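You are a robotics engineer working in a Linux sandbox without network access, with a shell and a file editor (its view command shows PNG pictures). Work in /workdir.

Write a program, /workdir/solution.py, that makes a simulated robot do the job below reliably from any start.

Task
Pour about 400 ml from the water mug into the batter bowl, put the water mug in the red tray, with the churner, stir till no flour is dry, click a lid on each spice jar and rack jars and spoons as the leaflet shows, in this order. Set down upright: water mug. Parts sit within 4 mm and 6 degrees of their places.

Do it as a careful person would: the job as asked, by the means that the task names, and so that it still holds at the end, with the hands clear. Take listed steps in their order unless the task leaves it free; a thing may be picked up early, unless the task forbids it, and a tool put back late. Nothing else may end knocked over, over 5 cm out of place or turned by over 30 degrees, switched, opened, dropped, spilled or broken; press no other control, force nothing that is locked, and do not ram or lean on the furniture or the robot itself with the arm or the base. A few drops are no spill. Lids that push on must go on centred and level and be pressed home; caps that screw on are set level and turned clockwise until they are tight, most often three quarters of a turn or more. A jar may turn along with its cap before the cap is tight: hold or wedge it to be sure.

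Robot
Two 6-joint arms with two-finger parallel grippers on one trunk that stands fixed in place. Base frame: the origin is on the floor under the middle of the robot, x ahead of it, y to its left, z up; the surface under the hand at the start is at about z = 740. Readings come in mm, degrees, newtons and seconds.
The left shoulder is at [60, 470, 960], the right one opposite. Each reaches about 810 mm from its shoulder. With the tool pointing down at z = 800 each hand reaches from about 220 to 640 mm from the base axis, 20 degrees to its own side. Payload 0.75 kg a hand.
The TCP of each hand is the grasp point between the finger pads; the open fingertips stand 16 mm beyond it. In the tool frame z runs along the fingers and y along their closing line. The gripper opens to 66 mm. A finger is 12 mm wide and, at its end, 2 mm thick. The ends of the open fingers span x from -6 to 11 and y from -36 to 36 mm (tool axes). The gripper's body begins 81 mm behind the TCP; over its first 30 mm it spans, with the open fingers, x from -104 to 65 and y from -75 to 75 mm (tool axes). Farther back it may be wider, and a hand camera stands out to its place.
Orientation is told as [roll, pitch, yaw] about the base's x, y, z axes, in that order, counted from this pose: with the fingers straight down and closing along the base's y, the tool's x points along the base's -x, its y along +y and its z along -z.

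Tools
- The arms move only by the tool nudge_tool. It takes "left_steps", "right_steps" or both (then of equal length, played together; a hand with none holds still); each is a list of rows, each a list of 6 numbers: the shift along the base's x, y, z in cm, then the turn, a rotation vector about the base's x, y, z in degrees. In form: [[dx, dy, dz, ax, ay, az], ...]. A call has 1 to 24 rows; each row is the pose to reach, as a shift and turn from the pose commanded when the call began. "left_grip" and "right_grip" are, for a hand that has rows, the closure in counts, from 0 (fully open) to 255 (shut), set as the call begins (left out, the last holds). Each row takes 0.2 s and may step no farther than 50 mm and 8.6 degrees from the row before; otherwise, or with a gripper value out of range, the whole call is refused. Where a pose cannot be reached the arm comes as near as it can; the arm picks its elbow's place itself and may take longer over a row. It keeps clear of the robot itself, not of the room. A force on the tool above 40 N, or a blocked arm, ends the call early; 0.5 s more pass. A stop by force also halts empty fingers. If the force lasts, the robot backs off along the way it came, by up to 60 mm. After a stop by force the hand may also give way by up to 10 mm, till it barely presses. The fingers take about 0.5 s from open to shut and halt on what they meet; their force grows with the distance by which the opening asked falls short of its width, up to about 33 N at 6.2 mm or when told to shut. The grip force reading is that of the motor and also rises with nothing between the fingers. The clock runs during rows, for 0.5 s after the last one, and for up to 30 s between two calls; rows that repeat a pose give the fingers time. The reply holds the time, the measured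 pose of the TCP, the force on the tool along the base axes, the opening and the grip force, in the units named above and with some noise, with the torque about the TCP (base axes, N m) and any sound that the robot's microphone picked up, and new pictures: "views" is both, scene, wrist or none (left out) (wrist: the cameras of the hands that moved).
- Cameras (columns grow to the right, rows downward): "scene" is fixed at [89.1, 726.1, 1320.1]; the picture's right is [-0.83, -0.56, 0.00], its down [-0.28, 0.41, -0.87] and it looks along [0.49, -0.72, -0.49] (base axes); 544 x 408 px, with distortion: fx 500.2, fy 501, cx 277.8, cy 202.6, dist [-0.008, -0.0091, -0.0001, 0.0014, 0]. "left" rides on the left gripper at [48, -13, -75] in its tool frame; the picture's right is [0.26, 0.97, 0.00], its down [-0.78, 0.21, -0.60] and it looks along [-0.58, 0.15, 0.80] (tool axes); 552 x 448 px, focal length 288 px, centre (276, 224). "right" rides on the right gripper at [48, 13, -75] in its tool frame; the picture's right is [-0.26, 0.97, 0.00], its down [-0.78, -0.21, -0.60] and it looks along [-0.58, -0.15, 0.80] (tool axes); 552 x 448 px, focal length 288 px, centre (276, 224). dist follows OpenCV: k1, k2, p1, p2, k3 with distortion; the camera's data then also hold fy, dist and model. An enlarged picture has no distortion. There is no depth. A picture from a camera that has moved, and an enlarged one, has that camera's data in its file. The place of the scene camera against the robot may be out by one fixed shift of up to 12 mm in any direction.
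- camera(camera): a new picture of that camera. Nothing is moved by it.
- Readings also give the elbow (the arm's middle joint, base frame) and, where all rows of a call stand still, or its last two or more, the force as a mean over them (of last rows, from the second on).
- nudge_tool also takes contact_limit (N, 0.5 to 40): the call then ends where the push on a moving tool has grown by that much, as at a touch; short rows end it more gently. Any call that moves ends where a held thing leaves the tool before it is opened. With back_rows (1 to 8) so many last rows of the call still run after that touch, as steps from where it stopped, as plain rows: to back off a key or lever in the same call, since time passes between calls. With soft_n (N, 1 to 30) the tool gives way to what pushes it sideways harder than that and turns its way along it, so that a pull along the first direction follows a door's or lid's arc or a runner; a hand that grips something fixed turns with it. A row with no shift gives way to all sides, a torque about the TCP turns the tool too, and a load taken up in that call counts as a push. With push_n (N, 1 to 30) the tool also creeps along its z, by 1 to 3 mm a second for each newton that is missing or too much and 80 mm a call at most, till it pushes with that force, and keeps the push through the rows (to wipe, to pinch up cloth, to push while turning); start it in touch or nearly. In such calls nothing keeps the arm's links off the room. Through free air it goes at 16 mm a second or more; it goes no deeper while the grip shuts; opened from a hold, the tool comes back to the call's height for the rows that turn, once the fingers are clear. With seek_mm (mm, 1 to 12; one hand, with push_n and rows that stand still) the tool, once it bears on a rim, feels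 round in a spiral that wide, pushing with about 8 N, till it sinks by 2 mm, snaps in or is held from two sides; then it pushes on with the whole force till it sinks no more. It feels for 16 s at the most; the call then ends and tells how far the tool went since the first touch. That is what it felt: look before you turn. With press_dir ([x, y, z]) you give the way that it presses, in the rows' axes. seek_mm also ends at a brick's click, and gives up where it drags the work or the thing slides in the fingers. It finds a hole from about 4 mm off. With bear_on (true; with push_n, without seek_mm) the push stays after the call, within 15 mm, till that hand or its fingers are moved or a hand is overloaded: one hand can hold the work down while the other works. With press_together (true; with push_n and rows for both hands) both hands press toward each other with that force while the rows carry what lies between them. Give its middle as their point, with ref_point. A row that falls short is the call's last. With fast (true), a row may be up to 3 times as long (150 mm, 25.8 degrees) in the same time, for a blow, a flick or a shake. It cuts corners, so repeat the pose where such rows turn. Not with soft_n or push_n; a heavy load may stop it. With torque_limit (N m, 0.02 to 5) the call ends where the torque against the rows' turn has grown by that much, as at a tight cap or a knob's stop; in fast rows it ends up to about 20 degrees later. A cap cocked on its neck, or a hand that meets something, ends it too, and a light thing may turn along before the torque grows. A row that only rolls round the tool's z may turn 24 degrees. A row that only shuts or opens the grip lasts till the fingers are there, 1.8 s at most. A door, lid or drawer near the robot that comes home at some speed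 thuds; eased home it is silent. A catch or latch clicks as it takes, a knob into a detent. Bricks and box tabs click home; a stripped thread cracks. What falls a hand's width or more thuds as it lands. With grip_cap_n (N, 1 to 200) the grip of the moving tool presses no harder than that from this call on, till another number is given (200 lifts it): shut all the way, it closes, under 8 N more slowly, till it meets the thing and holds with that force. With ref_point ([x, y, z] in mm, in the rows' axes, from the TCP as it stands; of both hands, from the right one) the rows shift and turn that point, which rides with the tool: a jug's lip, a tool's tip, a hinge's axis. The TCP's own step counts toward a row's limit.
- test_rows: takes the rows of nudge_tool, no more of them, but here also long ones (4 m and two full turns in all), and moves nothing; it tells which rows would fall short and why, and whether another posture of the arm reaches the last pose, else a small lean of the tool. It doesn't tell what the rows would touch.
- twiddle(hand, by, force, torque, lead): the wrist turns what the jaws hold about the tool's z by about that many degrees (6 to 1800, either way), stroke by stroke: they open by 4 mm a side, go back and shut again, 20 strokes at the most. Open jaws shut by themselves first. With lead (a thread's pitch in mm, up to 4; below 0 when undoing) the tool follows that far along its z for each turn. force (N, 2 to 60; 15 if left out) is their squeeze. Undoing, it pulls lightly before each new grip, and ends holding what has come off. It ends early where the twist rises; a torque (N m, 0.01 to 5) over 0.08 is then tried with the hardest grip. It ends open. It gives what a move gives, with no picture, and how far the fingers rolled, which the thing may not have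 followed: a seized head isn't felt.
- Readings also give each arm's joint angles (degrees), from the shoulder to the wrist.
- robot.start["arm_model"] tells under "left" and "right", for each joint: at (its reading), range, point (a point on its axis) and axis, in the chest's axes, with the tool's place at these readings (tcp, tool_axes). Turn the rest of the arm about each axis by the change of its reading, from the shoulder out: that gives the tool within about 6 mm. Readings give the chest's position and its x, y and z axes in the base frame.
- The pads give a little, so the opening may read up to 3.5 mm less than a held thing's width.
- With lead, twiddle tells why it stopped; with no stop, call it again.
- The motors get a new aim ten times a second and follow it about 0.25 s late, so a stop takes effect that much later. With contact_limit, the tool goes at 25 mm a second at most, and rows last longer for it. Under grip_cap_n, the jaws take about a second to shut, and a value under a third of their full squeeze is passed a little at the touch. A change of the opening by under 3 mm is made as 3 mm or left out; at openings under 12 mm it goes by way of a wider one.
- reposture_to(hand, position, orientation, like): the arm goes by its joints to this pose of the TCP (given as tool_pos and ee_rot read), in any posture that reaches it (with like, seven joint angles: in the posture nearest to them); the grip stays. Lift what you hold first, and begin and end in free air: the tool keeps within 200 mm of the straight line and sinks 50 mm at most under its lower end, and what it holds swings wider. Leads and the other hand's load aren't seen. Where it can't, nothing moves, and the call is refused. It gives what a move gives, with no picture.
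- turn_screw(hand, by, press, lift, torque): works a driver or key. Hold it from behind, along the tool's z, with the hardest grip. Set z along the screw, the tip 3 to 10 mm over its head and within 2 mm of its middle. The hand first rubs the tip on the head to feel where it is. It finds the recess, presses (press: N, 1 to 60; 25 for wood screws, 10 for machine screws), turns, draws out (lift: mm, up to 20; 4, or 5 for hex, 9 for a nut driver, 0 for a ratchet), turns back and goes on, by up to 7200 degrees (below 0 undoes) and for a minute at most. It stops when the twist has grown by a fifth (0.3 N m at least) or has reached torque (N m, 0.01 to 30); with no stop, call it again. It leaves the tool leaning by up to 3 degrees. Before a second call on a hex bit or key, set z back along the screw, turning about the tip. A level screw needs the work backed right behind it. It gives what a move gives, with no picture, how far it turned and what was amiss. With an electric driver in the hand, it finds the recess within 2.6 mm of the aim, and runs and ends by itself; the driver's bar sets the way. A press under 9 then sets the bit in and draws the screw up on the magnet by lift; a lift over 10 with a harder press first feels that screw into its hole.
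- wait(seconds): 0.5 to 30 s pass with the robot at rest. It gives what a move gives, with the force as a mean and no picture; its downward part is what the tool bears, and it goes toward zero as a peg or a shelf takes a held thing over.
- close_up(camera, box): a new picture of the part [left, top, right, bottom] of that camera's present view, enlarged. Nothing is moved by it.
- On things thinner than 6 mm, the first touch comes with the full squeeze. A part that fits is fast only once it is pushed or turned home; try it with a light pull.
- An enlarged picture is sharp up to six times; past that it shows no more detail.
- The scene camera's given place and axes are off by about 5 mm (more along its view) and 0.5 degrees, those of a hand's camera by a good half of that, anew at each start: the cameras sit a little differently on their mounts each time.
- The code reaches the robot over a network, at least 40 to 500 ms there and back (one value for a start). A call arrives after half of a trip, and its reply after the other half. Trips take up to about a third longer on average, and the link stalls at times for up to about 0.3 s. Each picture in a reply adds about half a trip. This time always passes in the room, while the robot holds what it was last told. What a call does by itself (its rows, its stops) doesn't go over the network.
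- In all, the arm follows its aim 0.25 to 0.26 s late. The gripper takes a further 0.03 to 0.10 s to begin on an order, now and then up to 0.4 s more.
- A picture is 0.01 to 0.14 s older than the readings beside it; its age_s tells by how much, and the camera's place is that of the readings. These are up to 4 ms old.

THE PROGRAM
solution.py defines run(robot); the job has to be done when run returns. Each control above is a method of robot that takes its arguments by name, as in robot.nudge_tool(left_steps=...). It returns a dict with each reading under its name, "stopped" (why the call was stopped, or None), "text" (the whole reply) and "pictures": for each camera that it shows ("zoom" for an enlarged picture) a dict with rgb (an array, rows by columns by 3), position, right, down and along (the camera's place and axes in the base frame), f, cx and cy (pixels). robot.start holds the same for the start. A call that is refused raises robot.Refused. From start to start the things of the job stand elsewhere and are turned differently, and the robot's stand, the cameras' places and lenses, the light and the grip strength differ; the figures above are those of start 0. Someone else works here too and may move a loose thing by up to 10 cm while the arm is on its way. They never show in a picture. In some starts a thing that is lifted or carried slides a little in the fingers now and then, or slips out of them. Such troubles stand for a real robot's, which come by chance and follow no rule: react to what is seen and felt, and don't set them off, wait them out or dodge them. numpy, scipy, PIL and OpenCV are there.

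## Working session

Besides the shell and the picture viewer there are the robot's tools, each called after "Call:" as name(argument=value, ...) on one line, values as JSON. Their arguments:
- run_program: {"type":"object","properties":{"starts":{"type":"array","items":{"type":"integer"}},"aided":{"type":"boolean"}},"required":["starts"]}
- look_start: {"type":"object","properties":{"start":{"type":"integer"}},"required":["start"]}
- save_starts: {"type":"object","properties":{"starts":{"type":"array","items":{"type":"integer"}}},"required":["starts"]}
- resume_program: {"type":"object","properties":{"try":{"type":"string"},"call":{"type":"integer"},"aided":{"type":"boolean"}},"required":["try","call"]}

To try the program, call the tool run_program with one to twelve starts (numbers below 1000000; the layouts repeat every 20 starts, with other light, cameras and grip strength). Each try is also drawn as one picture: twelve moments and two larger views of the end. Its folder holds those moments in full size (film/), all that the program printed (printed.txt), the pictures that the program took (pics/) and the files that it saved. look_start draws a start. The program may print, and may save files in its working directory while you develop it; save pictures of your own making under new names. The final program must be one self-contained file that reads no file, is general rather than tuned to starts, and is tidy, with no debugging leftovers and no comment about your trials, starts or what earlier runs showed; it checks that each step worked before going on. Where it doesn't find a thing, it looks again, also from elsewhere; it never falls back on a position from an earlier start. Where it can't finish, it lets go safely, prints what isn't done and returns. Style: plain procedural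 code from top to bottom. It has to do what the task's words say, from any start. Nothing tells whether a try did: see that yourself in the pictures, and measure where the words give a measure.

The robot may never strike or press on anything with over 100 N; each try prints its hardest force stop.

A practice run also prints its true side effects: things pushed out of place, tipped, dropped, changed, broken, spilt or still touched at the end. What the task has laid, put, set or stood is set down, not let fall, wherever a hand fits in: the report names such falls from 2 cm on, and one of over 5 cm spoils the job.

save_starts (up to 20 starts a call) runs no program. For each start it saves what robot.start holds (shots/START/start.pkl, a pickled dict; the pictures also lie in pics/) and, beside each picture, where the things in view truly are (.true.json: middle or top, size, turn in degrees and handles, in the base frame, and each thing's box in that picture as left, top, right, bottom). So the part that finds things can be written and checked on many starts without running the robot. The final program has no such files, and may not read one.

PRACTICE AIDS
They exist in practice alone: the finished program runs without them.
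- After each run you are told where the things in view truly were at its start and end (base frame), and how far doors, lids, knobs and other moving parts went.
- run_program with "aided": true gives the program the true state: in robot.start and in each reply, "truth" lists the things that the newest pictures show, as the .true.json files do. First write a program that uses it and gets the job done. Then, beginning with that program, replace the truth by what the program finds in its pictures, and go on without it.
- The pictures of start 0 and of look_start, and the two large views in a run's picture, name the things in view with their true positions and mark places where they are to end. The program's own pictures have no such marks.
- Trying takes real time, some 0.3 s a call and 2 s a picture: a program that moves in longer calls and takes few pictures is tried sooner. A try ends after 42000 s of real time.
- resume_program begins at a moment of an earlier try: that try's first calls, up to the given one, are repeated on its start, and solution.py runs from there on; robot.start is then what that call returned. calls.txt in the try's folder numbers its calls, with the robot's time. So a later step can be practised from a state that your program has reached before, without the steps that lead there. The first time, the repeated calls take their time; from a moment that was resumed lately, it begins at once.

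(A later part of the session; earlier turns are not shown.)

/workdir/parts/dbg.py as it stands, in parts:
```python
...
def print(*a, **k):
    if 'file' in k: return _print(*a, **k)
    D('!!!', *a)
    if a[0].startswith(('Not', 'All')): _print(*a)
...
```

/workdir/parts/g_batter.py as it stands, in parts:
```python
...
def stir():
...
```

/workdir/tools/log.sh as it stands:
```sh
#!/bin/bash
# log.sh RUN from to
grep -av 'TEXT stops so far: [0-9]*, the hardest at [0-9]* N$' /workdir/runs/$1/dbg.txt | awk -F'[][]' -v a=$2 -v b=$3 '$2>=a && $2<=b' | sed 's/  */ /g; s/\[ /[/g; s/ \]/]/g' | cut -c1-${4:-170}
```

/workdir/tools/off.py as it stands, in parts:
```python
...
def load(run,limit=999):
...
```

Call:
run_program(starts=[80,81,82,83,85,86,89,92,93,94,97,98], aided=true)

```text
start 80: the program ran to its end; ended at 518 s after 241 calls; force stops 0; side effects: turmeric jar lid is still touched; picture: runs/027_start80/film.png
truly, at the start (base frame, mm): water mug middle [539.0, 286.0, 805.0], turned 109.0 degrees; batter bowl middle [640.0, 100.0, 780.0], turned -92.0 degrees; mug tray top [734.0, 280.0, 745.0], turned -86.0 degrees; churner middle [455.0, 146.0, 756.0], turned -1.0 degrees; teak spice rack middle [688.0, -177.0, 754.0], turned -92.0 degrees; turmeric jar middle [459.0, -82.0, 769.0], turned -33.0 degrees; chilli jar middle [315.0, -185.0, 769.0], turned -129.0 degrees; mustard jar middle [545.0, -298.0, 769.0], turned -46.0 degrees; salt jar middle [547.0, -162.0, 769.0], turned -137.0 degrees; cumin jar middle [460.0, -318.0, 769.0], turned 82.0 degrees; coriander jar middle [373.0, -276.0, 769.0], turned 89.0 degrees; tasting spoon middle [772.0, -436.0, 758.0], turned -78.0 degrees; tasting spoon middle [684.0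, -482.0, 758.0], turned -104.0 degrees; steel jar lid middle [376.0, 252.0, 747.0], turned 15.0 degrees; steel jar lid middle [561.0, -58.0, 747.0], turned -102.0 degrees; steel jar lid middle [347.0, 90.0, 747.0], turned 167.0 degrees
truly, at the end (base frame, mm): water mug middle [725.0, 296.0, 810.0], turned 127.0 degrees; batter bowl middle [641.0, 100.0, 780.0], turned -92.0 degrees; churner middle [481.0, 79.0, 756.0], turned -16.0 degrees; teak spice rack middle [688.0, -177.0, 754.0], turned -92.0 degrees; turmeric jar middle [459.0, -82.0, 769.0], turned -33.0 degrees; chilli jar middle [315.0, -185.0, 769.0], turned -129.0 degrees; mustard jar middle [545.0, -298.0, 769.0], turned -46.0 degrees; salt jar middle [547.0, -162.0, 769.0], turned -137.0 degrees; cumin jar middle [460.0, -318.0, 769.0], turned 82.0 degrees; coriander jar middle [373.0, -276.0, 769.0], turned 89.0 degrees; tasting spoon middle [772.0, -436.0, 758.0], turned -78.0 degrees; tasting spoon middle [684.0, -482.0, 758.0], turned -104.0 degrees; steel jar lid middle [629.0, 259.0, 1159.0], turned 68.0 degrees; steel jar lid middle [561.0, -58.0, 747.0], turned -102.0 degrees; steel jar lid middle [347.0, 90.0, 747.0], turned 167.0 degrees; steel jar lid middle [451.0, -195.0, 747.0], turned -30.0 degrees
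CRASH

start 81: the program ran to its end; ended at 560 s after 226 calls; force stops 0; side effects: turmeric jar lid is still touched; picture: runs/027_start81/film.png
truly, at the start (base frame, mm): water mug middle [452.0, 331.0, 805.0], turned -158.0 degrees; batter bowl middle [584.0, 63.0, 780.0], turned -93.0 degrees; mug tray top [622.0, 250.0, 745.0], turned -107.0 degrees; churner middle [450.0, 113.0, 756.0], turned 2.0 degrees; teak spice rack middle [629.0, -243.0, 754.0], turned -91.0 degrees; turmeric jar middle [485.0, -251.0, 769.0], turned 86.0 degrees; chilli jar middle [295.0, 39.0, 769.0], turned 12.0 degrees; mustard jar middle [509.0, -318.0, 769.0], turned 88.0 degrees; salt jar middle [402.0, -280.0, 769.0], turned 46.0 degrees; cumin jar middle [661.0, -519.0, 769.0], turned 92.0 degrees; coriander jar middle [280.0, -264.0, 769.0], turned -162.0 degrees; tasting spoon middle [422.0, -583.0, 758.0], turned 151.0 degrees; tasting spoon middle [570.0, -506.0, 758.0], turned -96.0 degrees; steel jar lid middle [317.0, -43.0, 747.0], turned 149.0 degrees; steel jar lid middle [463.0, -87.0, 747.0], turned 103.0 degrees; steel jar lid middle [490.0, -165.0, 747.0], turned 172.0 degrees
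truly, at the end (base frame, mm): water mug middle [605.0, 240.0, 810.0], turned -155.0 degrees; batter bowl middle [584.0, 63.0, 780.0], turned -92.0 degrees; mug tray top [622.0, 250.0, 745.0], turned -107.0 degrees; churner middle [452.0, 114.0, 756.0], turned 3.0 degrees; teak spice rack middle [629.0, -243.0, 754.0], turned -91.0 degrees; turmeric jar middle [485.0, -251.0, 769.0], turned 86.0 degrees; chilli jar middle [295.0, 39.0, 769.0], turned 12.0 degrees; mustard jar middle [509.0, -318.0, 769.0], turned 88.0 degrees; salt jar middle [402.0, -280.0, 769.0], turned 46.0 degrees; cumin jar middle [661.0, -519.0, 769.0], turned 92.0 degrees; coriander jar middle [280.0, -264.0, 769.0], turned -162.0 degrees; tasting spoon middle [422.0, -583.0, 758.0], turned 151.0 degrees; tasting spoon middle [570.0, -506.0, 758.0], turned -96.0 degrees; steel jar lid middle [305.0, 60.0, 881.0], turned 155.0 degrees; steel jar lid middle [463.0, -87.0, 747.0], turned 103.0 degrees; steel jar lid middle [490.0, -165.0, 747.0], turned 172.0 degrees
CRASH

start 82: the program ran to its end; ended at 556 s after 230 calls; force stops 0; side effects: none; picture: runs/027_start82/film.png
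truly, at the start (base frame, mm): water mug middle [475.0, 293.0, 805.0], turned -175.0 degrees; batter bowl middle [630.0, 55.0, 780.0], turned -90.0 degrees; mug tray top [641.0, 250.0, 745.0], turned -66.0 degrees; churner middle [455.0, 106.0, 756.0], turned -2.0 degrees; teak spice rack middle [703.0, -225.0, 754.0], turned -88.0 degrees; turmeric jar middle [391.0, -20.0, 769.0], turned -102.0 degrees; chilli jar middle [367.0, 143.0, 769.0], turned -148.0 degrees; mustard jar middle [311.0, -187.0, 769.0], turned 9.0 degrees; salt jar middle [564.0, -271.0, 769.0], turned 11.0 degrees; cumin jar middle [738.0, -559.0, 769.0], turned 167.0 degrees; coriander jar middle [519.0, 190.0, 769.0], turned -74.0 degrees; tasting spoon middle [385.0, -357.0, 758.0], turned -171.0 degrees; tasting spoon middle [599.0, -542.0, 758.0], turned -91.0 degrees; steel jar lid middle [544.0, -81.0, 747.0], turned 103.0 degrees; steel jar lid middle [567.0, -168.0, 747.0], turned 97.0 degrees; steel jar lid middle [551.0, -387.0, 747.0], turned -78.0 degrees
truly, at the end (base frame, mm): water mug middle [626.0, 244.0, 810.0], turned -151.0 degrees; batter bowl middle [630.0, 55.0, 780.0], turned -90.0 degrees; mug tray top [641.0, 250.0, 745.0], turned -66.0 degrees; churner middle [683.0, 50.0, 884.0], turned -43.0 degrees; teak spice rack middle [703.0, -225.0, 754.0], turned -88.0 degrees; turmeric jar middle [391.0, -20.0, 769.0], turned -102.0 degrees; chilli jar middle [367.0, 143.0, 769.0], turned -148.0 degrees; cumin jar middle [738.0, -559.0, 769.0], turned 167.0 degrees; coriander jar middle [519.0, 190.0, 769.0], turned -74.0 degrees; tasting spoon middle [385.0, -357.0, 758.0], turned -171.0 degrees; tasting spoon middle [599.0, -542.0, 758.0], turned -91.0 degrees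; steel jar lid middle [544.0, -81.0, 747.0], turned 103.0 degrees; steel jar lid middle [567.0, -168.0, 747.0], turned 97.0 degrees; steel jar lid middle [551.0, -387.0, 747.0], turned -78.0 degrees; steel jar lid middle [269.0, -400.0, 747.0], turned -148.0 degrees; steel jar lid middle [400.0, -130.0, 747.0], turned -85.0 degrees
CRASH

start 83: the program ran to its end; ended at 555 s after 224 calls; force stops 0; side effects: none; picture: runs/027_start83/film.png
truly, at the start (base frame, mm): water mug middle [497.0, 390.0, 805.0], turned 115.0 degrees; batter bowl middle [637.0, 202.0, 780.0], turned -176.0 degrees; mug tray top [751.0, 380.0, 745.0], turned -88.0 degrees; churner middle [405.0, 246.0, 756.0], turned -1.0 degrees; teak spice rack middle [632.0, -89.0, 754.0], turned -88.0 degrees; turmeric jar middle [507.0, -93.0, 769.0], turned -70.0 degrees; chilli jar middle [489.0, 117.0, 769.0], turned 177.0 degrees; mustard jar middle [451.0, -18.0, 769.0], turned -175.0 degrees; salt jar middle [339.0, 31.0, 769.0], turned 99.0 degrees; cumin jar middle [512.0, -167.0, 769.0], turned 18.0 degrees; coriander jar middle [330.0, 194.0, 769.0], turned -17.0 degrees; tasting spoon middle [695.0, -349.0, 758.0], turned -98.0 degrees; tasting spoon middle [605.0, -343.0, 758.0], turned -109.0 degrees; steel jar lid middle [424.0, 55.0, 747.0], turned -92.0 degrees; steel jar lid middle [306.0, -225.0, 747.0], turned 17.0 degrees; steel jar lid middle [235.0, 54.0, 747.0], turned -147.0 degrees
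truly, at the end (base frame, mm): water mug middle [742.0, 401.0, 810.0], turned 138.0 degrees; batter bowl middle [637.0, 202.0, 780.0], turned -176.0 degrees; mug tray top [751.0, 380.0, 745.0], turned -88.0 degrees; churner middle [407.0, 246.0, 756.0], turned -2.0 degrees; teak spice rack middle [632.0, -89.0, 754.0], turned -88.0 degrees; turmeric jar middle [507.0, -93.0, 769.0], turned -70.0 degrees; chilli jar middle [489.0, 117.0, 769.0], turned 177.0 degrees; mustard jar middle [451.0, -18.0, 769.0], turned -175.0 degrees; salt jar middle [339.0, 31.0, 769.0], turned 99.0 degrees; cumin jar middle [512.0, -167.0, 769.0], turned 18.0 degrees; coriander jar middle [330.0, 194.0, 769.0], turned -17.0 degrees; tasting spoon middle [695.0, -349.0, 758.0], turned -98.0 degrees; tasting spoon middle [605.0, -343.0, 758.0], turned -109.0 degrees; steel jar lid middle [424.0, 55.0, 747.0], turned -92.0 degrees; steel jar lid middle [306.0, -225.0, 747.0], turned 17.0 degrees; steel jar lid middle [235.0, 54.0, 747.0], turned -147.0 degrees
CRASH

start 85: the program ran to its end; ended at 499 s after 226 calls; force stops 0; side effects: none; picture: runs/027_start85/film.png
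truly, at the start (base frame, mm): water mug middle [495.0, 242.0, 805.0], turned 120.0 degrees; batter bowl middle [606.0, 53.0, 780.0], turned -94.0 degrees; mug tray top [710.0, 269.0, 745.0], turned -73.0 degrees; churner middle [365.0, 122.0, 756.0], turned 10.0 degrees; teak spice rack middle [643.0, -245.0, 754.0], turned -95.0 degrees; turmeric jar middle [600.0, -589.0, 769.0], turned -16.0 degrees; chilli jar middle [284.0, -298.0, 769.0], turned -68.0 degrees; mustard jar middle [603.0, -459.0, 769.0], turned -147.0 degrees; salt jar middle [512.0, -202.0, 769.0], turned 125.0 degrees; cumin jar middle [418.0, -146.0, 769.0], turned 14.0 degrees; coriander jar middle [500.0, -359.0, 769.0], turned 64.0 degrees; tasting spoon middle [691.0, -562.0, 758.0], turned -100.0 degrees; tasting spoon middle [501.0, -629.0, 758.0], turned -134.0 degrees; steel jar lid middle [299.0, -66.0, 747.0], turned -103.0 degrees; steel jar lid middle [382.0, -309.0, 747.0], turned -5.0 degrees; steel jar lid middle [436.0, -219.0, 747.0], turned -102.0 degrees
truly, at the end (base frame, mm): water mug middle [696.0, 283.0, 810.0], turned 149.0 degrees; batter bowl middle [606.0, 53.0, 780.0], turned -94.0 degrees; mug tray top [710.0, 269.0, 745.0], turned -73.0 degrees; churner middle [362.0, 122.0, 756.0], turned 11.0 degrees; teak spice rack middle [643.0, -245.0, 754.0], turned -95.0 degrees; turmeric jar middle [600.0, -589.0, 769.0], turned -16.0 degrees; chilli jar middle [284.0, -298.0, 769.0], turned -68.0 degrees; mustard jar middle [603.0, -459.0, 769.0], turned -147.0 degrees; salt jar middle [512.0, -202.0, 769.0], turned 125.0 degrees; cumin jar middle [417.0, -147.0, 769.0], turned 14.0 degrees; coriander jar middle [500.0, -359.0, 769.0], turned 64.0 degrees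; tasting spoon middle [691.0, -562.0, 758.0], turned -100.0 degrees; tasting spoon middle [501.0, -629.0, 758.0], turned -134.0 degrees; steel jar lid middle [417.0, -147.0, 795.0], turned -120.0 degrees; steel jar lid middle [382.0, -309.0, 747.0], turned -5.0 degrees; steel jar lid middle [436.0, -219.0, 747.0], turned -102.0 degrees
CRASH

start 86: the program ran to its end; ended at 516 s after 232 calls; force stops 0; side effects: spilled 6 ml or g; chilli jar lid is still touched; picture: runs/027_start86/film.png
truly, at the start (base frame, mm): water mug middle [466.0, 435.0, 805.0], turned 74.0 degrees; batter bowl middle [673.0, 148.0, 780.0], turned -83.0 degrees; mug tray top [680.0, 334.0, 745.0], turned -84.0 degrees; churner middle [441.0, 163.0, 756.0], turned 3.0 degrees; teak spice rack middle [669.0, -143.0, 754.0], turned -90.0 degrees; turmeric jar middle [297.0, -296.0, 769.0], turned -66.0 degrees; chilli jar middle [346.0, 114.0, 769.0], turned -40.0 degrees; mustard jar middle [550.0, -386.0, 769.0], turned 149.0 degrees; salt jar middle [524.0, -157.0, 769.0], turned -151.0 degrees; cumin jar middle [314.0, -117.0, 769.0], turned -115.0 degrees; coriander jar middle [521.0, 67.0, 769.0], turned 93.0 degrees; tasting spoon middle [742.0, -396.0, 758.0], turned -70.0 degrees; tasting spoon middle [640.0, -406.0, 758.0], turned -96.0 degrees; steel jar lid middle [537.0, -299.0, 747.0], turned -26.0 degrees; steel jar lid middle [362.0, -32.0, 747.0], turned 98.0 degrees; steel jar lid middle [461.0, -44.0, 747.0], turned 43.0 degrees
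truly, at the end (base frame, mm): water mug middle [697.0, 349.0, 810.0], turned 52.0 degrees; batter bowl middle [673.0, 148.0, 780.0], turned -82.0 degrees; churner middle [444.0, 159.0, 756.0], turned 2.0 degrees; teak spice rack middle [669.0, -143.0, 754.0], turned -90.0 degrees; turmeric jar middle [297.0, -296.0, 769.0], turned -66.0 degrees; chilli jar middle [346.0, 113.0, 769.0], turned -40.0 degrees; mustard jar middle [550.0, -386.0, 769.0], turned 149.0 degrees; salt jar middle [524.0, -157.0, 769.0], turned -151.0 degrees; cumin jar middle [314.0, -117.0, 769.0], turned -115.0 degrees; coriander jar middle [521.0, 67.0, 769.0], turned 93.0 degrees; tasting spoon middle [742.0, -396.0, 758.0], turned -70.0 degrees; tasting spoon middle [640.0, -406.0, 758.0], turned -96.0 degrees; steel jar lid middle [537.0, -299.0, 747.0], turned -26.0 degrees; steel jar lid middle [346.0, 113.0, 794.0], turned 106.0 degrees; steel jar lid middle [461.0, -44.0, 747.0], turned 43.0 degrees; steel jar lid middle [377.0, -376.0, 747.0], turned -44.0 degrees
CRASH

start 89: the program ran to its end; ended at 495 s after 227 calls; force stops 0; side effects: salt jar lid is still touched; picture: runs/027_start89/film.png
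truly, at the start (base frame, mm): water mug middle [494.0, 290.0, 805.0], turned 113.0 degrees; batter bowl middle [582.0, 108.0, 780.0], turned -90.0 degrees; mug tray top [723.0, 315.0, 745.0], turned -95.0 degrees; churner middle [398.0, 190.0, 756.0], turned -2.0 degrees; teak spice rack middle [634.0, -180.0, 754.0], turned -88.0 degrees; turmeric jar middle [260.0, -265.0, 769.0], turned -128.0 degrees; chilli jar middle [517.0, -42.0, 769.0], turned -82.0 degrees; mustard jar middle [367.0, -490.0, 769.0], turned 174.0 degrees; salt jar middle [505.0, -230.0, 769.0], turned 99.0 degrees; cumin jar middle [458.0, -298.0, 769.0], turned 88.0 degrees; coriander jar middle [324.0, -10.0, 769.0], turned -67.0 degrees; tasting spoon middle [739.0, -470.0, 758.0], turned -132.0 degrees; tasting spoon middle [588.0, -436.0, 758.0], turned -77.0 degrees; steel jar lid middle [411.0, -128.0, 747.0], turned 83.0 degrees; steel jar lid middle [507.0, -119.0, 747.0], turned -99.0 degrees; steel jar lid middle [374.0, -358.0, 747.0], turned 52.0 degrees
truly, at the end (base frame, mm): water mug middle [714.0, 333.0, 810.0], turned 132.0 degrees; batter bowl middle [582.0, 108.0, 780.0], turned -90.0 degrees; mug tray top [723.0, 315.0, 745.0], turned -95.0 degrees; churner middle [400.0, 189.0, 756.0], turned -2.0 degrees; teak spice rack middle [634.0, -180.0, 754.0], turned -88.0 degrees; turmeric jar middle [260.0, -265.0, 769.0], turned -128.0 degrees; chilli jar middle [517.0, -42.0, 769.0], turned -82.0 degrees; mustard jar middle [367.0, -490.0, 769.0], turned 174.0 degrees; salt jar middle [505.0, -230.0, 769.0], turned 99.0 degrees; cumin jar middle [458.0, -298.0, 769.0], turned 88.0 degrees; coriander jar middle [324.0, -9.0, 769.0], turned -65.0 degrees; tasting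 spoon middle [739.0, -470.0, 758.0], turned -132.0 degrees; tasting spoon middle [588.0, -436.0, 758.0], turned -77.0 degrees; steel jar lid middle [411.0, -128.0, 747.0], turned 83.0 degrees; steel jar lid middle [507.0, -119.0, 747.0], turned -99.0 degrees; steel jar lid middle [374.0, -358.0, 747.0], turned 52.0 degrees
CRASH

start 92: the program ran to its end; ended at 508 s after 242 calls; force stops 0; side effects: none; picture: runs/027_start92/film.png
truly, at the start (base frame, mm): water mug middle [479.0, 353.0, 805.0], turned -89.0 degrees; batter bowl middle [576.0, 151.0, 780.0], turned -98.0 degrees; mug tray top [619.0, 378.0, 745.0], turned -93.0 degrees; churner middle [405.0, 196.0, 756.0], turned -1.0 degrees; teak spice rack middle [649.0, -131.0, 754.0], turned -91.0 degrees; turmeric jar middle [374.0, -440.0, 769.0], turned 155.0 degrees; chilli jar middle [308.0, -55.0, 769.0], turned -71.0 degrees; mustard jar middle [481.0, -250.0, 769.0], turned -165.0 degrees; salt jar middle [307.0, 114.0, 769.0], turned -127.0 degrees; cumin jar middle [405.0, 35.0, 769.0], turned -95.0 degrees; coriander jar middle [498.0, -84.0, 769.0], turned -107.0 degrees; tasting spoon middle [684.0, -398.0, 758.0], turned 54.0 degrees; tasting spoon middle [576.0, -367.0, 758.0], turned 100.0 degrees; steel jar lid middle [327.0, 227.0, 747.0], turned -178.0 degrees; steel jar lid middle [407.0, -137.0, 747.0], turned -70.0 degrees; steel jar lid middle [401.0, -222.0, 747.0], turned 156.0 degrees
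truly, at the end (base frame, mm): water mug middle [623.0, 357.0, 810.0], turned -79.0 degrees; batter bowl middle [576.0, 151.0, 780.0], turned -97.0 degrees; mug tray top [619.0, 378.0, 745.0], turned -93.0 degrees; churner middle [405.0, 196.0, 756.0], turned 1.0 degrees; teak spice rack middle [649.0, -131.0, 754.0], turned -91.0 degrees; turmeric jar middle [374.0, -440.0, 769.0], turned 155.0 degrees; chilli jar middle [308.0, -55.0, 769.0], turned -71.0 degrees; mustard jar middle [481.0, -250.0, 769.0], turned -165.0 degrees; salt jar middle [307.0, 114.0, 769.0], turned -126.0 degrees; cumin jar middle [405.0, 35.0, 769.0], turned -95.0 degrees; coriander jar middle [498.0, -84.0, 769.0], turned -107.0 degrees; tasting spoon middle [684.0, -398.0, 758.0], turned 54.0 degrees; tasting spoon middle [576.0, -367.0, 758.0], turned 100.0 degrees; steel jar lid middle [307.0, 114.0, 794.0], turned 169.0 degrees; steel jar lid middle [407.0, -137.0, 747.0], turned -70.0 degrees; steel jar lid middle [401.0, -222.0, 747.0], turned 156.0 degrees
CRASH

start 93: the program ran to its end; ended at 540 s after 229 calls; force stops 0; side effects: turmeric jar lid is still touched; picture: runs/027_start93/film.png
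truly, at the start (base frame, mm): water mug middle [478.0, 358.0, 805.0], turned 141.0 degrees; batter bowl middle [581.0, 117.0, 780.0], turned -89.0 degrees; mug tray top [686.0, 310.0, 745.0], turned -106.0 degrees; churner middle [417.0, 118.0, 756.0], turned -8.0 degrees; teak spice rack middle [651.0, -163.0, 754.0], turned -88.0 degrees; turmeric jar middle [305.0, -355.0, 769.0], turned 46.0 degrees; chilli jar middle [513.0, -71.0, 769.0], turned -4.0 degrees; mustard jar middle [328.0, -476.0, 769.0], turned 103.0 degrees; salt jar middle [441.0, -53.0, 769.0], turned 117.0 degrees; cumin jar middle [476.0, -401.0, 769.0], turned 173.0 degrees; coriander jar middle [351.0, -267.0, 769.0], turned -18.0 degrees; tasting spoon middle [707.0, -430.0, 758.0], turned -90.0 degrees; tasting spoon middle [436.0, -493.0, 758.0], turned 33.0 degrees; steel jar lid middle [292.0, 16.0, 747.0], turned 28.0 degrees; steel jar lid middle [480.0, -168.0, 747.0], turned 55.0 degrees; steel jar lid middle [357.0, -71.0, 747.0], turned -47.0 degrees
truly, at the end (base frame, mm): water mug middle [671.0, 319.0, 810.0], turned 157.0 degrees; batter bowl middle [581.0, 117.0, 780.0], turned -89.0 degrees; churner middle [420.0, 115.0, 756.0], turned -7.0 degrees; teak spice rack middle [651.0, -163.0, 754.0], turned -88.0 degrees; turmeric jar middle [305.0, -355.0, 769.0], turned 46.0 degrees; chilli jar middle [513.0, -71.0, 769.0], turned -4.0 degrees; mustard jar middle [328.0, -476.0, 769.0], turned 103.0 degrees; salt jar middle [442.0, -52.0, 769.0], turned 118.0 degrees; cumin jar middle [476.0, -401.0, 769.0], turned 173.0 degrees; coriander jar middle [351.0, -267.0, 769.0], turned -18.0 degrees; tasting spoon middle [707.0, -430.0, 758.0], turned -90.0 degrees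; tasting spoon middle [436.0, -493.0, 758.0], turned 33.0 degrees; steel jar lid middle [442.0, -52.0, 795.0], turned 12.0 degrees; steel jar lid middle [480.0, -168.0, 747.0], turned 55.0 degrees; steel jar lid middle [357.0, -71.0, 747.0], turned -47.0 degrees; steel jar lid middle [482.0, -318.0, 747.0], turned -112.0 degrees
CRASH

start 94: the program ran to its end; ended at 563 s after 233 calls; force stops 0; side effects: none; picture: runs/027_start94/film.png
truly, at the start (base frame, mm): water mug middle [495.0, 292.0, 805.0], turned 120.0 degrees; batter bowl middle [641.0, 82.0, 780.0], turned -89.0 degrees; mug tray top [715.0, 315.0, 745.0], turned -82.0 degrees; churner middle [386.0, 156.0, 756.0], turned 0.0 degrees; teak spice rack middle [625.0, -192.0, 754.0], turned -89.0 degrees; turmeric jar middle [431.0, -213.0, 769.0], turned 51.0 degrees; chilli jar middle [468.0, 97.0, 769.0], turned 66.0 degrees; mustard jar middle [479.0, -330.0, 769.0], turned 9.0 degrees; salt jar middle [231.0, -175.0, 769.0], turned 119.0 degrees; cumin jar middle [486.0, -494.0, 769.0], turned 8.0 degrees; coriander jar middle [489.0, -19.0, 769.0], turned -174.0 degrees; tasting spoon middle [708.0, -481.0, 758.0], turned 111.0 degrees; tasting spoon middle [591.0, -447.0, 758.0], turned -88.0 degrees; steel jar lid middle [452.0, -112.0, 747.0], turned 9.0 degrees; steel jar lid middle [302.0, -93.0, 747.0], turned 132.0 degrees; steel jar lid middle [414.0, -37.0, 747.0], turned -30.0 degrees
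truly, at the end (base frame, mm): water mug middle [702.0, 329.0, 810.0], turned 149.0 degrees; batter bowl middle [641.0, 82.0, 780.0], turned -88.0 degrees; mug tray top [715.0, 315.0, 745.0], turned -82.0 degrees; churner middle [383.0, 156.0, 756.0], turned 1.0 degrees; teak spice rack middle [625.0, -192.0, 754.0], turned -89.0 degrees; turmeric jar middle [431.0, -213.0, 769.0], turned 51.0 degrees; chilli jar middle [466.0, 97.0, 769.0], turned 68.0 degrees; mustard jar middle [479.0, -330.0, 769.0], turned 9.0 degrees; salt jar middle [231.0, -175.0, 769.0], turned 119.0 degrees; cumin jar middle [486.0, -494.0, 769.0], turned 8.0 degrees; coriander jar middle [489.0, -19.0, 769.0], turned -174.0 degrees; tasting spoon middle [708.0, -481.0, 758.0], turned 111.0 degrees; tasting spoon middle [591.0, -447.0, 758.0], turned -88.0 degrees; steel jar lid middle [452.0, -112.0, 747.0], turned 9.0 degrees; steel jar lid middle [302.0, -93.0, 747.0], turned 132.0 degrees; steel jar lid middle [466.0, 97.0, 794.0], turned -17.0 degrees
CRASH

start 97: the program ran to its end; ended at 519 s after 242 calls; force stops 0; side effects: none; picture: runs/027_start97/film.png
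truly, at the start (base frame, mm): water mug middle [442.0, 376.0, 805.0], turned -138.0 degrees; batter bowl middle [582.0, 102.0, 780.0], turned -92.0 degrees; mug tray top [675.0, 295.0, 745.0], turned -75.0 degrees; churner middle [441.0, 143.0, 756.0], turned -1.0 degrees; teak spice rack middle [615.0, -174.0, 754.0], turned -92.0 degrees; turmeric jar middle [450.0, -532.0, 769.0], turned 0.0 degrees; chilli jar middle [346.0, 101.0, 769.0], turned -161.0 degrees; mustard jar middle [426.0, -453.0, 769.0], turned 153.0 degrees; salt jar middle [408.0, -115.0, 769.0], turned 93.0 degrees; cumin jar middle [745.0, -354.0, 769.0], turned 118.0 degrees; coriander jar middle [490.0, -49.0, 769.0], turned 71.0 degrees; tasting spoon middle [720.0, -441.0, 758.0], turned -4.0 degrees; tasting spoon middle [334.0, -156.0, 758.0], turned 86.0 degrees; steel jar lid middle [525.0, 257.0, 747.0], turned -87.0 degrees; steel jar lid middle [242.0, -176.0, 747.0], turned -78.0 degrees; steel jar lid middle [469.0, -227.0, 747.0], turned -65.0 degrees
truly, at the end (base frame, mm): water mug middle [664.0, 285.0, 810.0], turned -152.0 degrees; batter bowl middle [582.0, 102.0, 780.0], turned -91.0 degrees; churner middle [442.0, 143.0, 756.0], turned 1.0 degrees; teak spice rack middle [615.0, -174.0, 754.0], turned -92.0 degrees; turmeric jar middle [450.0, -532.0, 769.0], turned 0.0 degrees; chilli jar middle [346.0, 101.0, 769.0], turned -161.0 degrees; mustard jar middle [426.0, -453.0, 769.0], turned 153.0 degrees; salt jar middle [408.0, -115.0, 769.0], turned 93.0 degrees; cumin jar middle [745.0, -354.0, 769.0], turned 118.0 degrees; coriander jar middle [490.0, -49.0, 769.0], turned 71.0 degrees; tasting spoon middle [720.0, -441.0, 758.0], turned -4.0 degrees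; tasting spoon middle [334.0, -156.0, 758.0], turned 86.0 degrees; steel jar lid middle [346.0, 101.0, 794.0], turned -99.0 degrees; steel jar lid middle [242.0, -176.0, 747.0], turned -78.0 degrees; steel jar lid middle [469.0, -227.0, 747.0], turned -65.0 degrees; steel jar lid middle [527.0, -471.0, 747.0], turned -35.0 degrees
CRASH

start 98: the program ran to its end; ended at 516 s after 249 calls; force stops 0; side effects: none; picture: runs/027_start98/film.png
truly, at the start (base frame, mm): water mug middle [459.0, 351.0, 805.0], turned -76.0 degrees; batter bowl middle [590.0, 99.0, 780.0], turned -82.0 degrees; mug tray top [648.0, 315.0, 745.0], turned -55.0 degrees; churner middle [443.0, 151.0, 756.0], turned 3.0 degrees; teak spice rack middle [643.0, -186.0, 754.0], turned -86.0 degrees; turmeric jar middle [322.0, -159.0, 769.0], turned -46.0 degrees; chilli jar middle [334.0, 8.0, 769.0], turned 25.0 degrees; mustard jar middle [513.0, -437.0, 769.0], turned -99.0 degrees; salt jar middle [465.0, -143.0, 769.0], turned -157.0 degrees; cumin jar middle [476.0, -514.0, 769.0], turned -149.0 degrees; coriander jar middle [466.0, -242.0, 769.0], turned -177.0 degrees; tasting spoon middle [692.0, -431.0, 758.0], turned -103.0 degrees; tasting spoon middle [603.0, -452.0, 758.0], turned -84.0 degrees; steel jar lid middle [462.0, -56.0, 747.0], turned -151.0 degrees; steel jar lid middle [253.0, -19.0, 747.0], turned 178.0 degrees; steel jar lid middle [507.0, -344.0, 747.0], turned 99.0 degrees
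truly, at the end (base frame, mm): water mug middle [650.0, 291.0, 810.0], turned -81.0 degrees; batter bowl middle [590.0, 99.0, 780.0], turned -82.0 degrees; churner middle [440.0, 149.0, 756.0], turned 4.0 degrees; teak spice rack middle [643.0, -186.0, 754.0], turned -86.0 degrees; turmeric jar middle [322.0, -159.0, 769.0], turned -46.0 degrees; chilli jar middle [335.0, 6.0, 769.0], turned 28.0 degrees; mustard jar middle [513.0, -437.0, 769.0], turned -99.0 degrees; salt jar middle [465.0, -143.0, 769.0], turned -157.0 degrees; cumin jar middle [476.0, -514.0, 769.0], turned -149.0 degrees; coriander jar middle [466.0, -242.0, 769.0], turned -177.0 degrees; tasting spoon middle [692.0, -431.0, 758.0], turned -103.0 degrees; tasting spoon middle [603.0, -452.0, 758.0], turned -84.0 degrees; steel jar lid middle [462.0, -56.0, 747.0], turned -151.0 degrees; steel jar lid middle [335.0, 6.0, 794.0], turned -173.0 degrees; steel jar lid middle [507.0, -344.0, 747.0], turned 99.0 degrees; steel jar lid middle [322.0, -410.0, 747.0], turned 102.0 degrees
CRASH
```

```bash
cd /workdir && for r in runs/027_start*; do echo "== $r"; grep "=====\|TIP\|tipped\|WATER\|dry \|!!!\|Error\|END" $r/dbg.txt | cut -c1-130 | sed 's/cpu [0-9.]*//'; done | head -170
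```

```text
== runs/027_start80
[2] ===== find the things sim 1.6  wall 0.0
[55] ===== pour the water sim 124.5  wall 5.9
[62] WATER 448.9
[76] TIP 448.9 48.9 81.7 nearer 24 side 1 sim 188.7
[88]   tipped sim 226.6 wall 36.3 4.7
[110] WATER 56.2
[110] ===== put the mug in the tray sim 258.0  wall 37.3
[148] ===== stir the batter sim 314.1  wall 38.6
[195] !!! While trying to stir the batter: the churner is not where it was.
[203] !!! While trying to stir the batter: no hand reaches both the churner and the bowl.
[203] !!! While trying to stir the batter: no hand reaches both the churner and the bowl.
[203] !!! While trying to stir the batter: no hand reaches both the churner and the bowl.
[203] !!! While trying to stir the batter: no hand reaches both the churner and the bowl.
[203] ===== close the turmeric jar sim 441.0  wall 173.1
[230] !!! While trying to close the turmeric jar: the turmeric is not where it was.
    if time.time() - T0 > 4.5 * 3600: raise RuntimeError('wall cap')
RuntimeError: wall cap
[241] END sim 517.5 
== runs/027_start81
[2] ===== find the things sim 2.0  wall 0.0
[55] ===== pour the water sim 143.8  wall 6.5
[62] WATER 446.6
[76] TIP 446.6 46.6 82.0 nearer 12 side -1 sim 213.9
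[90]   tipped sim 260.6 wall 41.5 4.1
[120] WATER 23.2
[120] ===== put the mug in the tray sim 311.5  wall 43.2
[149] ===== stir the batter sim 366.5  wall 44.4
[195] !!! While trying to stir the batter: the churner is not where it was.
[207] !!! While trying to stir the batter: no hand reaches both the churner and the bowl.
[207] !!! While trying to stir the batter: no hand reaches both the churner and the bowl.
[207] !!! While trying to stir the batter: no hand reaches both the churner and the bowl.
[207] !!! While trying to stir the batter: no hand reaches both the churner and the bowl.
[207] ===== close the chilli jar sim 517.3  wall 210.3
    if time.time() - T0 > 4.5 * 3600: raise RuntimeError('wall cap')
RuntimeError: wall cap
[226] END sim 560.2 
== runs/027_start82
[2] ===== find the things sim 1.9  wall 0.0
[55] ===== pour the water sim 135.8  wall 6.5
[62] WATER 448.9
[78] TIP 448.9 48.9 81.7 nearer 24 side -1 sim 206.5
[91]   tipped sim 250.5 wall 40.3 5.1
[112] WATER 55.1
[112] ===== put the mug in the tray sim 288.9  wall 41.3
[149] ===== stir the batter sim 355.9  wall 42.8
[205]   dry 0.0107
[205] !!! While trying to stir the batter: dry flour still covers 1% of the batter.
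    if time.time() - T0 > 4.5 * 3600: raise RuntimeError('wall cap')
RuntimeError: wall cap
[230] END sim 556.0 
== runs/027_start83
[2] ===== find the things sim 2.1  wall 0.0
[55] ===== pour the water sim 138.5  wall 6.4
[62] WATER 438.6
[77] TIP 438.6 38.6 83.2 nearer 12 side 1 sim 208.9
[91]   tipped sim 253.4 wall 39.5 3.4
[119] WATER 12.7
[119] ===== put the mug in the tray sim 299.2  wall 42.9
[151] ===== stir the batter sim 361.0  wall 44.7
[194] !!! While trying to stir the batter: the churner is not where it was.
    if time.time() - T0 > 4.5 * 3600: raise RuntimeError('wall cap')
RuntimeError: wall cap
[224] END sim 554.7 
== runs/027_start85
[2] ===== find the things sim 1.7  wall 0.0
[55] ===== pour the water sim 125.7  wall 6.4
[62] WATER 438.6
[75] TIP 438.6 38.6 83.2 nearer 24 side 1 sim 189.2
[88]   tipped sim 228.4 wall 38.6 4.1
[108] WATER 20.1
[108] ===== put the mug in the tray sim 260.0  wall 39.4
[138] ===== stir the batter sim 309.8  wall 40.7
[181] !!! While trying to stir the batter: the churner is not where it was.
[190] !!! While trying to stir the batter: no hand reaches both the churner and the bowl.
[190] !!! While trying to stir the batter: no hand reaches both the churner and the bowl.
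[190] !!! While trying to stir the batter: no hand reaches both the churner and the bowl.
[190] !!! While trying to stir the batter: no hand reaches both the churner and the bowl.
[190] ===== close the cumin jar sim 435.1  wall 182.4
    if time.time() - T0 > 4.5 * 3600: raise RuntimeError('wall cap')
RuntimeError: wall cap
[226] END sim 498.7 
== runs/027_start86
[2] ===== find the things sim 1.7  wall 0.0
[55] ===== pour the water sim 128.6  wall 6.0
[62] WATER 445.5
[77] TIP 445.5 45.5 82.2 nearer 0 side 1 sim 195.7
[90]   tipped sim 238.1 wall 50.7 4.2
[118] WATER 21.1
[118] ===== put the mug in the tray sim 284.2  wall 59.2
[151] ===== stir the batter sim 338.9  wall 61.1
[195] !!! While trying to stir the batter: the churner is not where it was.
[204] !!! While trying to stir the batter: no hand reaches both the churner and the bowl.
[204] !!! While trying to stir the batter: no hand reaches both the churner and the bowl.
[204] !!! While trying to stir the batter: no hand reaches both the churner and the bowl.
[204] !!! While trying to stir the batter: no hand reaches both the churner and the bowl.
[204] ===== close the chilli jar sim 470.6  wall 207.0
    if time.time() - T0 > 4.5 * 3600: raise RuntimeError('wall cap')
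RuntimeError: wall cap
[232] END sim 516.0 
== runs/027_start89
[2] ===== find the things sim 1.7  wall 0.0
[55] ===== pour the water sim 124.9  wall 6.4
[62] WATER 446.6
[76] TIP 446.6 46.6 82.0 nearer 0 side 1 sim 189.1
[88]   tipped sim 227.4 wall 38.0 3.4
[107] WATER 44.5
[107] ===== put the mug in the tray sim 255.8  wall 39.0
[135] ===== stir the batter sim 302.6  wall 40.2
[178] !!! While trying to stir the batter: the churner is not where it was.
[186] !!! While trying to stir the batter: no hand reaches both the churner and the bowl.
[186] !!! While trying to stir the batter: no hand reaches both the churner and the bowl.
[186] !!! While trying to stir the batter: no hand reaches both the churner and the bowl.
[186] !!! While trying to stir the batter: no hand reaches both the churner and the bowl.
[186] ===== close the coriander jar sim 428.6  wall 179.0
    if time.time() - T0 > 4.5 * 3600: raise RuntimeError('wall cap')
RuntimeError: wall cap
[227] END sim 495.1 
== runs/027_start92
[2] ===== find the things sim 1.8  wall 0.0
[55] ===== pour the water sim 122.9  wall 6.4
[62] WATER 444.3
[78] TIP 444.3 44.3 82.3 nearer 0 side -1 sim 187.1
[92]   tipped sim 229.2 wall 36.9 3.6
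[117] WATER 27.5
[117] ===== put the mug in the tray sim 268.6  wall 37.9
[150] ===== stir the batter sim 315.5  wall 39.0
[198] !!! While trying to stir the batter: the churner is not where it was.
[207] !!! While trying to stir the batter: no hand reaches both the churner and the bowl.
[207] !!! While trying to stir the batter: no hand reaches both the churner and the bowl.
[207] !!! While trying to stir the batter: no hand reaches both the churner and the bowl.
[207] !!! While trying to stir the batter: no hand reaches both the churner and the bowl.
[207] ===== close the salt jar sim 445.9  wall 183.7
[232] ===== close the cumin jar sim 486.1  wall 241.6
    if time.time() - T0 > 4.5 * 3600: raise RuntimeError('wall cap')
RuntimeError: wall cap
[242] END sim 507.5 
== runs/027_start93
[2] ===== find the things sim 1.9  wall 0.0
[55] ===== pour the water sim 134.6  wall 6.5
[62] WATER 438.6
[75] TIP 438.6 38.6 83.2 nearer 0 side -1 sim 200.3
[89]   tipped sim 245.1 wall 40.2 3.8
[110] WATER 23.2
[110] ===== put the mug in the tray sim 282.0  wall 41.1
[141] ===== stir the batter sim 338.6  wall 42.4
[185] !!! While trying to stir the batter: the churner is not where it was.
[195] !!! While trying to stir the batter: no hand reaches both the churner and the bowl.
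[195] !!! While trying to stir the batter: no hand reaches both the churner and the bowl.
[195] !!! While trying to stir the batter: no hand reaches both the churner and the bowl.
[195] !!! While trying to stir the batter: no hand reaches both the churner and the bowl.
[195] ===== close the salt jar sim 476.9  wall 188.0
    if time.time() - T0 > 4.5 * 3600: raise RuntimeError('wall cap')
RuntimeError: wall cap
[229] END sim 540.1 
== runs/027_start94
[2] ===== find the things sim 2.0  wall 0.0
[55] ===== pour the water sim 141.5  wall 6.6
[63] WATER 443.2
[76] TIP 443.2 43.2 82.5 nearer 24 side 1 sim 211.9
[88]   tipped sim 253.4 wall 40.1 4.3
[113] WATER 20.1
[113] ===== put the mug in the tray sim 295.7  wall 41.4
[146] ===== stir the batter sim 358.1  wall 42.9
[194] !!! While trying to stir the batter: the churner is not where it was.
[203] !!! While trying to stir the batter: no hand reaches both the churner and the bowl.
[203] !!! While trying to stir the batter: no hand reaches both the churner and the bowl.
[203] !!! While trying to stir the batter: no hand reaches both the churner and the bowl.
[203] !!! While trying to stir the batter: no hand reaches both the churner and the bowl.
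[203] ===== close the chilli jar sim 506.0  wall 195.2
```

```bash
cd /workdir
cat > /tmp/prof.py <<'E'
import pickle,sys,glob,numpy as np
for f in sorted(glob.glob('/workdir/runs/027_start*/log.pkl')):
    st,log=pickle.load(open(f,'rb'))
    T=[(i+1,r['t'],r['wall']) for i,(n,k,r) in enumerate(log) if r and 't' in r]
    T=np.array(T); grid=np.arange(180,570,10); grid=grid[grid<T[-1,1]]
    w=np.interp(grid,T[:,1],T[:,2]); print(f[18:25],' '.join('%3d'%x for x in np.diff(w)/10))
print('       ',' '.join('%3d'%x for x in np.arange(180,570,10)))
E
python /tmp/prof.py
```

```text
start80   1   1  14 120  39   1   2   1   1   1   1   1   1   1   1   1   1  85  99  91  88  77  93  94  83  78  71  84  81  83  80  75  75
start81   1   0   3   1   1   7 104  85   4   1   1   3   1   1   1   1   1   1   1   1   1   1   6  91  97  92  92  98 105  93  83  76  90  85  89  81  78  84
start82   0   2   1   1   3  94  93   4   1   1   1   1   1   1   1   1   1   1   1   1   1  48 100  91  91  85  98  97  87  79  74  88  79  87  79  80  85
start83   0   1   1   1   1  64 111  26   4   1   1   1   1   1   1   1   2   2   1   1   1   1  83  98  93  93  94 101  92  84  77  87  85  87  81  79  81
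start85   2   1   7 110  66   1   1   1   1   1   1   2   1   1   1   1  57 102  92  93  88 102 100  87  80  79  89  84  87  79  77
start86   6   4  29  50 114  61  21  18   4   2   1   1   1   1   4   1   1   1   1  30  90  94  96 112 100  89  80  81  90  86  87  81  80
start89   1   1  13 119  50   1   2   1   1   1   1   2   1   1   1  20  94  97  91  88  90 104  92  82  76  84  84  85  84  78  79
start92   1   1   4 100  70   1   1   1   1   1   1   1   1   1   1   1   1  73 102  93  92  86 101 100  87  80  80  91  85  87  79  78
start93   0   1   1   1  39 123  31   1   1   1   1   1   1   1   1   1   1   1   1  18  93  96  91  88  89  98  88  79  73  77  83  81  81  75  72  80
start94   1   0   1   1   1  63 113  17   1   2   1   1   1   1   1   1   1   1   1   1   1   1  46 103  96  95  90  97  94  83  76  72  86  80  87  79  76  81
start97   1   1  19 122  38   1   1   1   1   1   1   1   1   1   1   1   1  73 101  91  89  77  91  93  84  76  71  79  80  80  78  73  73
start98   1   1  13 121  47   1   1   2   1   1   1   1   2   1   1   1   1  25  96  94  90  86  91 101  92  82  76  84  84  86  82  76  77
        180 190 200 210 220 230 240 250 260 270 280 290 300 310 320 330 340 350 360 370 380 390 400 410 420 430 440 450 460 470 480 490 500 510 520 530 540 550 560
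```

```bash
cd /workdir && tools/log.sh 027_start85 135 230 170; tail -n 12 runs/027_start97/dbg.txt | cut -c1-160; grep -h "dry \|=====" runs/027_start9[78]/dbg.txt | cut -c1-100
```

```text
[136] sight mug match 0.87 shown 0.96 [3.1 -2. -0.] [-0. 0. 3.1] d 293.5
[136] seen mug [712.5 273.5] 147.5 TRUE [696.0, 283.0, 810.0] yaw 149.0 tilt 0 z [745.0, 874.0]
[138] sight tray match 0.90 shown 0.75 [3.4 0.1 -0.5] [0. 0. 0.4] d 253.9
[138] seen tray [714.6 270.6] 17.3 
[138] ===== stir the batter sim 309.8 cpu 48.5 wall 40.7
[138] GRIP churner l tilt0 sw-30 c0.1 r462
[142] sight churner match 1.00 shown 0.61 [-2.6 -0.9 0.7] [0. 0. 0.1] d 180.7
[142] seen churner [366.2 119.7] 100.9 TRUE [365.0, 122.0, 756.0] yaw 10.0 tilt 90 z [740.0, 771.0]
[145] sight churner match 1.00 shown 0.45 [0.2 0.1 0.9] [0. 0. -0.1] d 130.9
[148] gap 12.4 off [-0.7 0.4 -1.1] [-4.5 4.7 1.9]
[153] rim 5.1 [-2. -2. 0.]
[153] seen bowl [607.5 52.5] 0.0 TRUE [606.0, 53.0, 780.0] yaw -94.0 tilt 0 z [740.0, 821.0]
[165] PUT churner l tilt0 sw-30 c0.1 r465
[175] lower 9 -0.5 [-0.6 -0.7 13.1 -0. -0.] -> [0.2 0.5 -1.7 0.2 -0.2] [-1.1 1.7 1.9]
[179] sight churner match 0.37 shown 0.50 [0. 1.8 -0.] [-0. 0. 0.2] d 181.3
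[181] sight churner match 0.30 shown 0.53 [-0. 1.9 -0.] [-0. 0. 0.2] d 241.4
[181] !!! While trying to stir the batter: the churner is not where it was.
[190] FIND 3 []
[190] !!! While trying to stir the batter: no hand reaches both the churner and the bowl.
[190] !!! While trying to stir the batter: no hand reaches both the churner and the bowl.
[190] !!! While trying to stir the batter: no hand reaches both the churner and the bowl.
[190] !!! While trying to stir the batter: no hand reaches both the churner and the bowl.
[190] ===== close the cumin jar sim 435.1 cpu 57.6 wall 182.4
[190] GRIP lid 6 r tilt0 sw0 c0.0 r470
[197] sight lid 6 match 0.93 shown 1.00 [0. -0.4 0.1] [-0. -0. 0.] d 185.4
[197] seen lid 6 [299.4 -65.9] -13.1 TRUE [299.0, -66.0, 747.0] yaw -103.0 tilt 0 z [740.0, 755.0]
[199] sight lid 6 match 0.97 shown 1.00 [-0.1 0.4 -0.2] [-0. -0. -0.] d 138.0
[199] sight lid 6 match 0.97 shown 1.00 [-0.2 0.5 -0.2] [-0. -0. -0.] d 138.0
[202] gap 46.7 off [-0.2 0. -0.4] [2.1 2. 9.1]
[204] sight lid 6 match 0.89 shown 0.63 [-0.6 -0. -0.3] [-0. 0. -0.] d 106.5
[207] sight cumin match 1.00 shown 1.00 [-0.3 -0.9 1.1] [0. -0. -0.] d 254.4
[207] seen cumin [418. -146.2] -38.7 TRUE [418.0, -146.0, 769.0] yaw 14.0 tilt 0 z [740.0, 798.0]
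[208] sight lid 6 match 0.84 shown 0.63 [0.7 -0.2 -0.4] [0. -0.1 0.] d 106.2
[208] PUT lid 6 r tilt0 sw0 c0.0 r483
[214] probe True [-0.2 0.2 -6.9 1.2 0.1] [-2.9 -2.8 0.4]
[217] lower 2.5 -2 [-0.2 0.2 3.6 1.2 0.1] -> [1.4 -0.2 -0. -0.4 -0.] [4.5 5. 0.2]
[218] bear 7 65.3 [4. 4.1 4.1] 46.7
[219] bear 13 65.2 [4.6 4.9 9.5] 46.7
[220] bear 18 65.3 [-1.1 -1. 10.4] 46.7
[221] bear 0 65.6 [-2.8 -2.3 -1.5] 46.7
[225] sight cumin match 1.00 shown 1.00 [0.2 -0.2 -0.1] [-0. -0. 0.] d 226.1
[225] seen cumin [418.4 -146.5] -38.8 TRUE [417.0, -147.0, 769.0] yaw 14.0 tilt 0 z [740.0, 798.0]
[226] ^^^^^^^^^^^^^^^^^^^
[226] END sim 498.7 cpu 61.6
    ~~~~~~^^^^^^^^^^^^^^^^^^^^^^
  File "solution.py", line 245, in follow
    reply = command(hand, aims + [aim])
  File "solution.py", line 205, in command
    reply = take_readings(state.robot.nudge_tool(**options))
                          ~~~~~~~~~~~~~~~~~~~~~~^^^^^^^^^^^
  File "solution.py", line 2212, in g
    if time.time() - T0 > 4.5 * 3600: raise RuntimeError('wall cap')
                                      ^^^^^^^^^^^^^^^^^^^^^^^^^^^^^^
RuntimeError: wall cap

[242] END sim 518.6 cpu 61.7
[2] ===== find the things sim 1.6 cpu 0.6 wall 0.0
[55] ===== pour the water sim 123.2 cpu 45.0 wall 6.2
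[109] ===== put the mug in the tray sim 261.2 cpu 48.7 wall 38.5
[140] ===== stir the batter sim 311.7 cpu 50.1 wall 39.7
[197] ===== close the chilli jar sim 442.7 cpu 56.9 wall 173.7
[236] ===== close the coriander jar sim 502.0 cpu 60.3 wall 250.2
[2] ===== find the things sim 1.6 cpu 0.5 wall 0.0
[55] ===== pour the water sim 123.5 cpu 44.6 wall 6.5
[118] ===== put the mug in the tray sim 269.2 cpu 48.2 wall 39.5
[149] ===== stir the batter sim 316.6 cpu 49.6 wall 40.8
[207] ===== close the chilli jar sim 447.9 cpu 56.3 wall 178.4
[246] ===== close the salt jar sim 505.6 cpu 60.3 wall 257.0
```

```bash
cd /workdir && ls runs/027_start82/film runs/027_start97/film; for s in 82 97 98; do ls runs/027_start$s/pics | grep zoom.png | tr '\n' ' '; echo; grep "dry \|dry$" runs/027_start$s/dbg.txt; done; cat tools/mont.py; sed -n '1,400p' runs/027_start82/calls.txt | sed -n '196,208p' | cut -c1-70
```

```text
runs/027_start82/film:
00_0s.png
01_25s.png
02_56s.png
03_74s.png
04_100s.png
05_132s.png
06_197s.png
07_251s.png
08_313s.png
09_367s.png
10_457s.png
11_556s.png

runs/027_start97/film:
00_0s.png
01_24s.png
02_46s.png
03_73s.png
04_98s.png
05_155s.png
06_184s.png
07_233s.png
08_291s.png
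09_362s.png
10_430s.png
11_519s.png
079_zoom.png 083_zoom.png 101_zoom.png 138_zoom.png 141_zoom.png 199_zoom.png 237_zoom.png 238_zoom.png 243_zoom.png 244_zoom.png 262_zoom.png 
[205]   dry 0.0107
[205] !!! While trying to stir the batter: dry flour still covers 1% of the batter.
078_zoom.png 081_zoom.png 097_zoom.png 133_zoom.png 137_zoom.png 193_zoom.png 
079_zoom.png 082_zoom.png 099_zoom.png 144_zoom.png 147_zoom.png 204_zoom.png 
import sys,cv2,numpy as np
# usage: mont.py out cols file[:r]...
out,cols=sys.argv[1],int(sys.argv[2]); ims=[]
gam=1.0; sc=1.0
for f in sys.argv[3:]:
    if f.startswith('g='): gam=float(f[2:]); continue
    if f.startswith('s='): sc=float(f[2:]); continue
    im=cv2.imread(f.split(':')[0])
    if f.endswith(':r'): im=im[::-1,::-1]
    im=(255*(im/255.)**gam).astype(np.uint8)
    if sc!=1: im=cv2.resize(im,None,fx=sc,fy=sc,interpolation=cv2.INTER_AREA)
    ims.append(im)
H=max(i.shape[0] for i in ims); W=max(i.shape[1] for i in ims)
rows=(len(ims)+cols-1)//cols
o=np.zeros((rows*H,cols*W,3),np.uint8)
for k,i in enumerate(ims): o[k//cols*H:k//cols*H+i.shape[0],k%cols*W:k%cols*W+i.shape[1]]=i
cv2.imwrite(out,o)
196 475.3 s nudge_tool
197 478.7 s nudge_tool
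198 479.7 s nudge_tool
199 480.1 s close_up
200 480.6 s close_up
201 484.0 s nudge_tool
202 485.4 s nudge_tool
203 486.4 s nudge_tool
204 486.8 s close_up
205 487.3 s close_up
206 489.4 s nudge_tool
207 494.4 s nudge_tool
208 495.4 s nudge_tool
```

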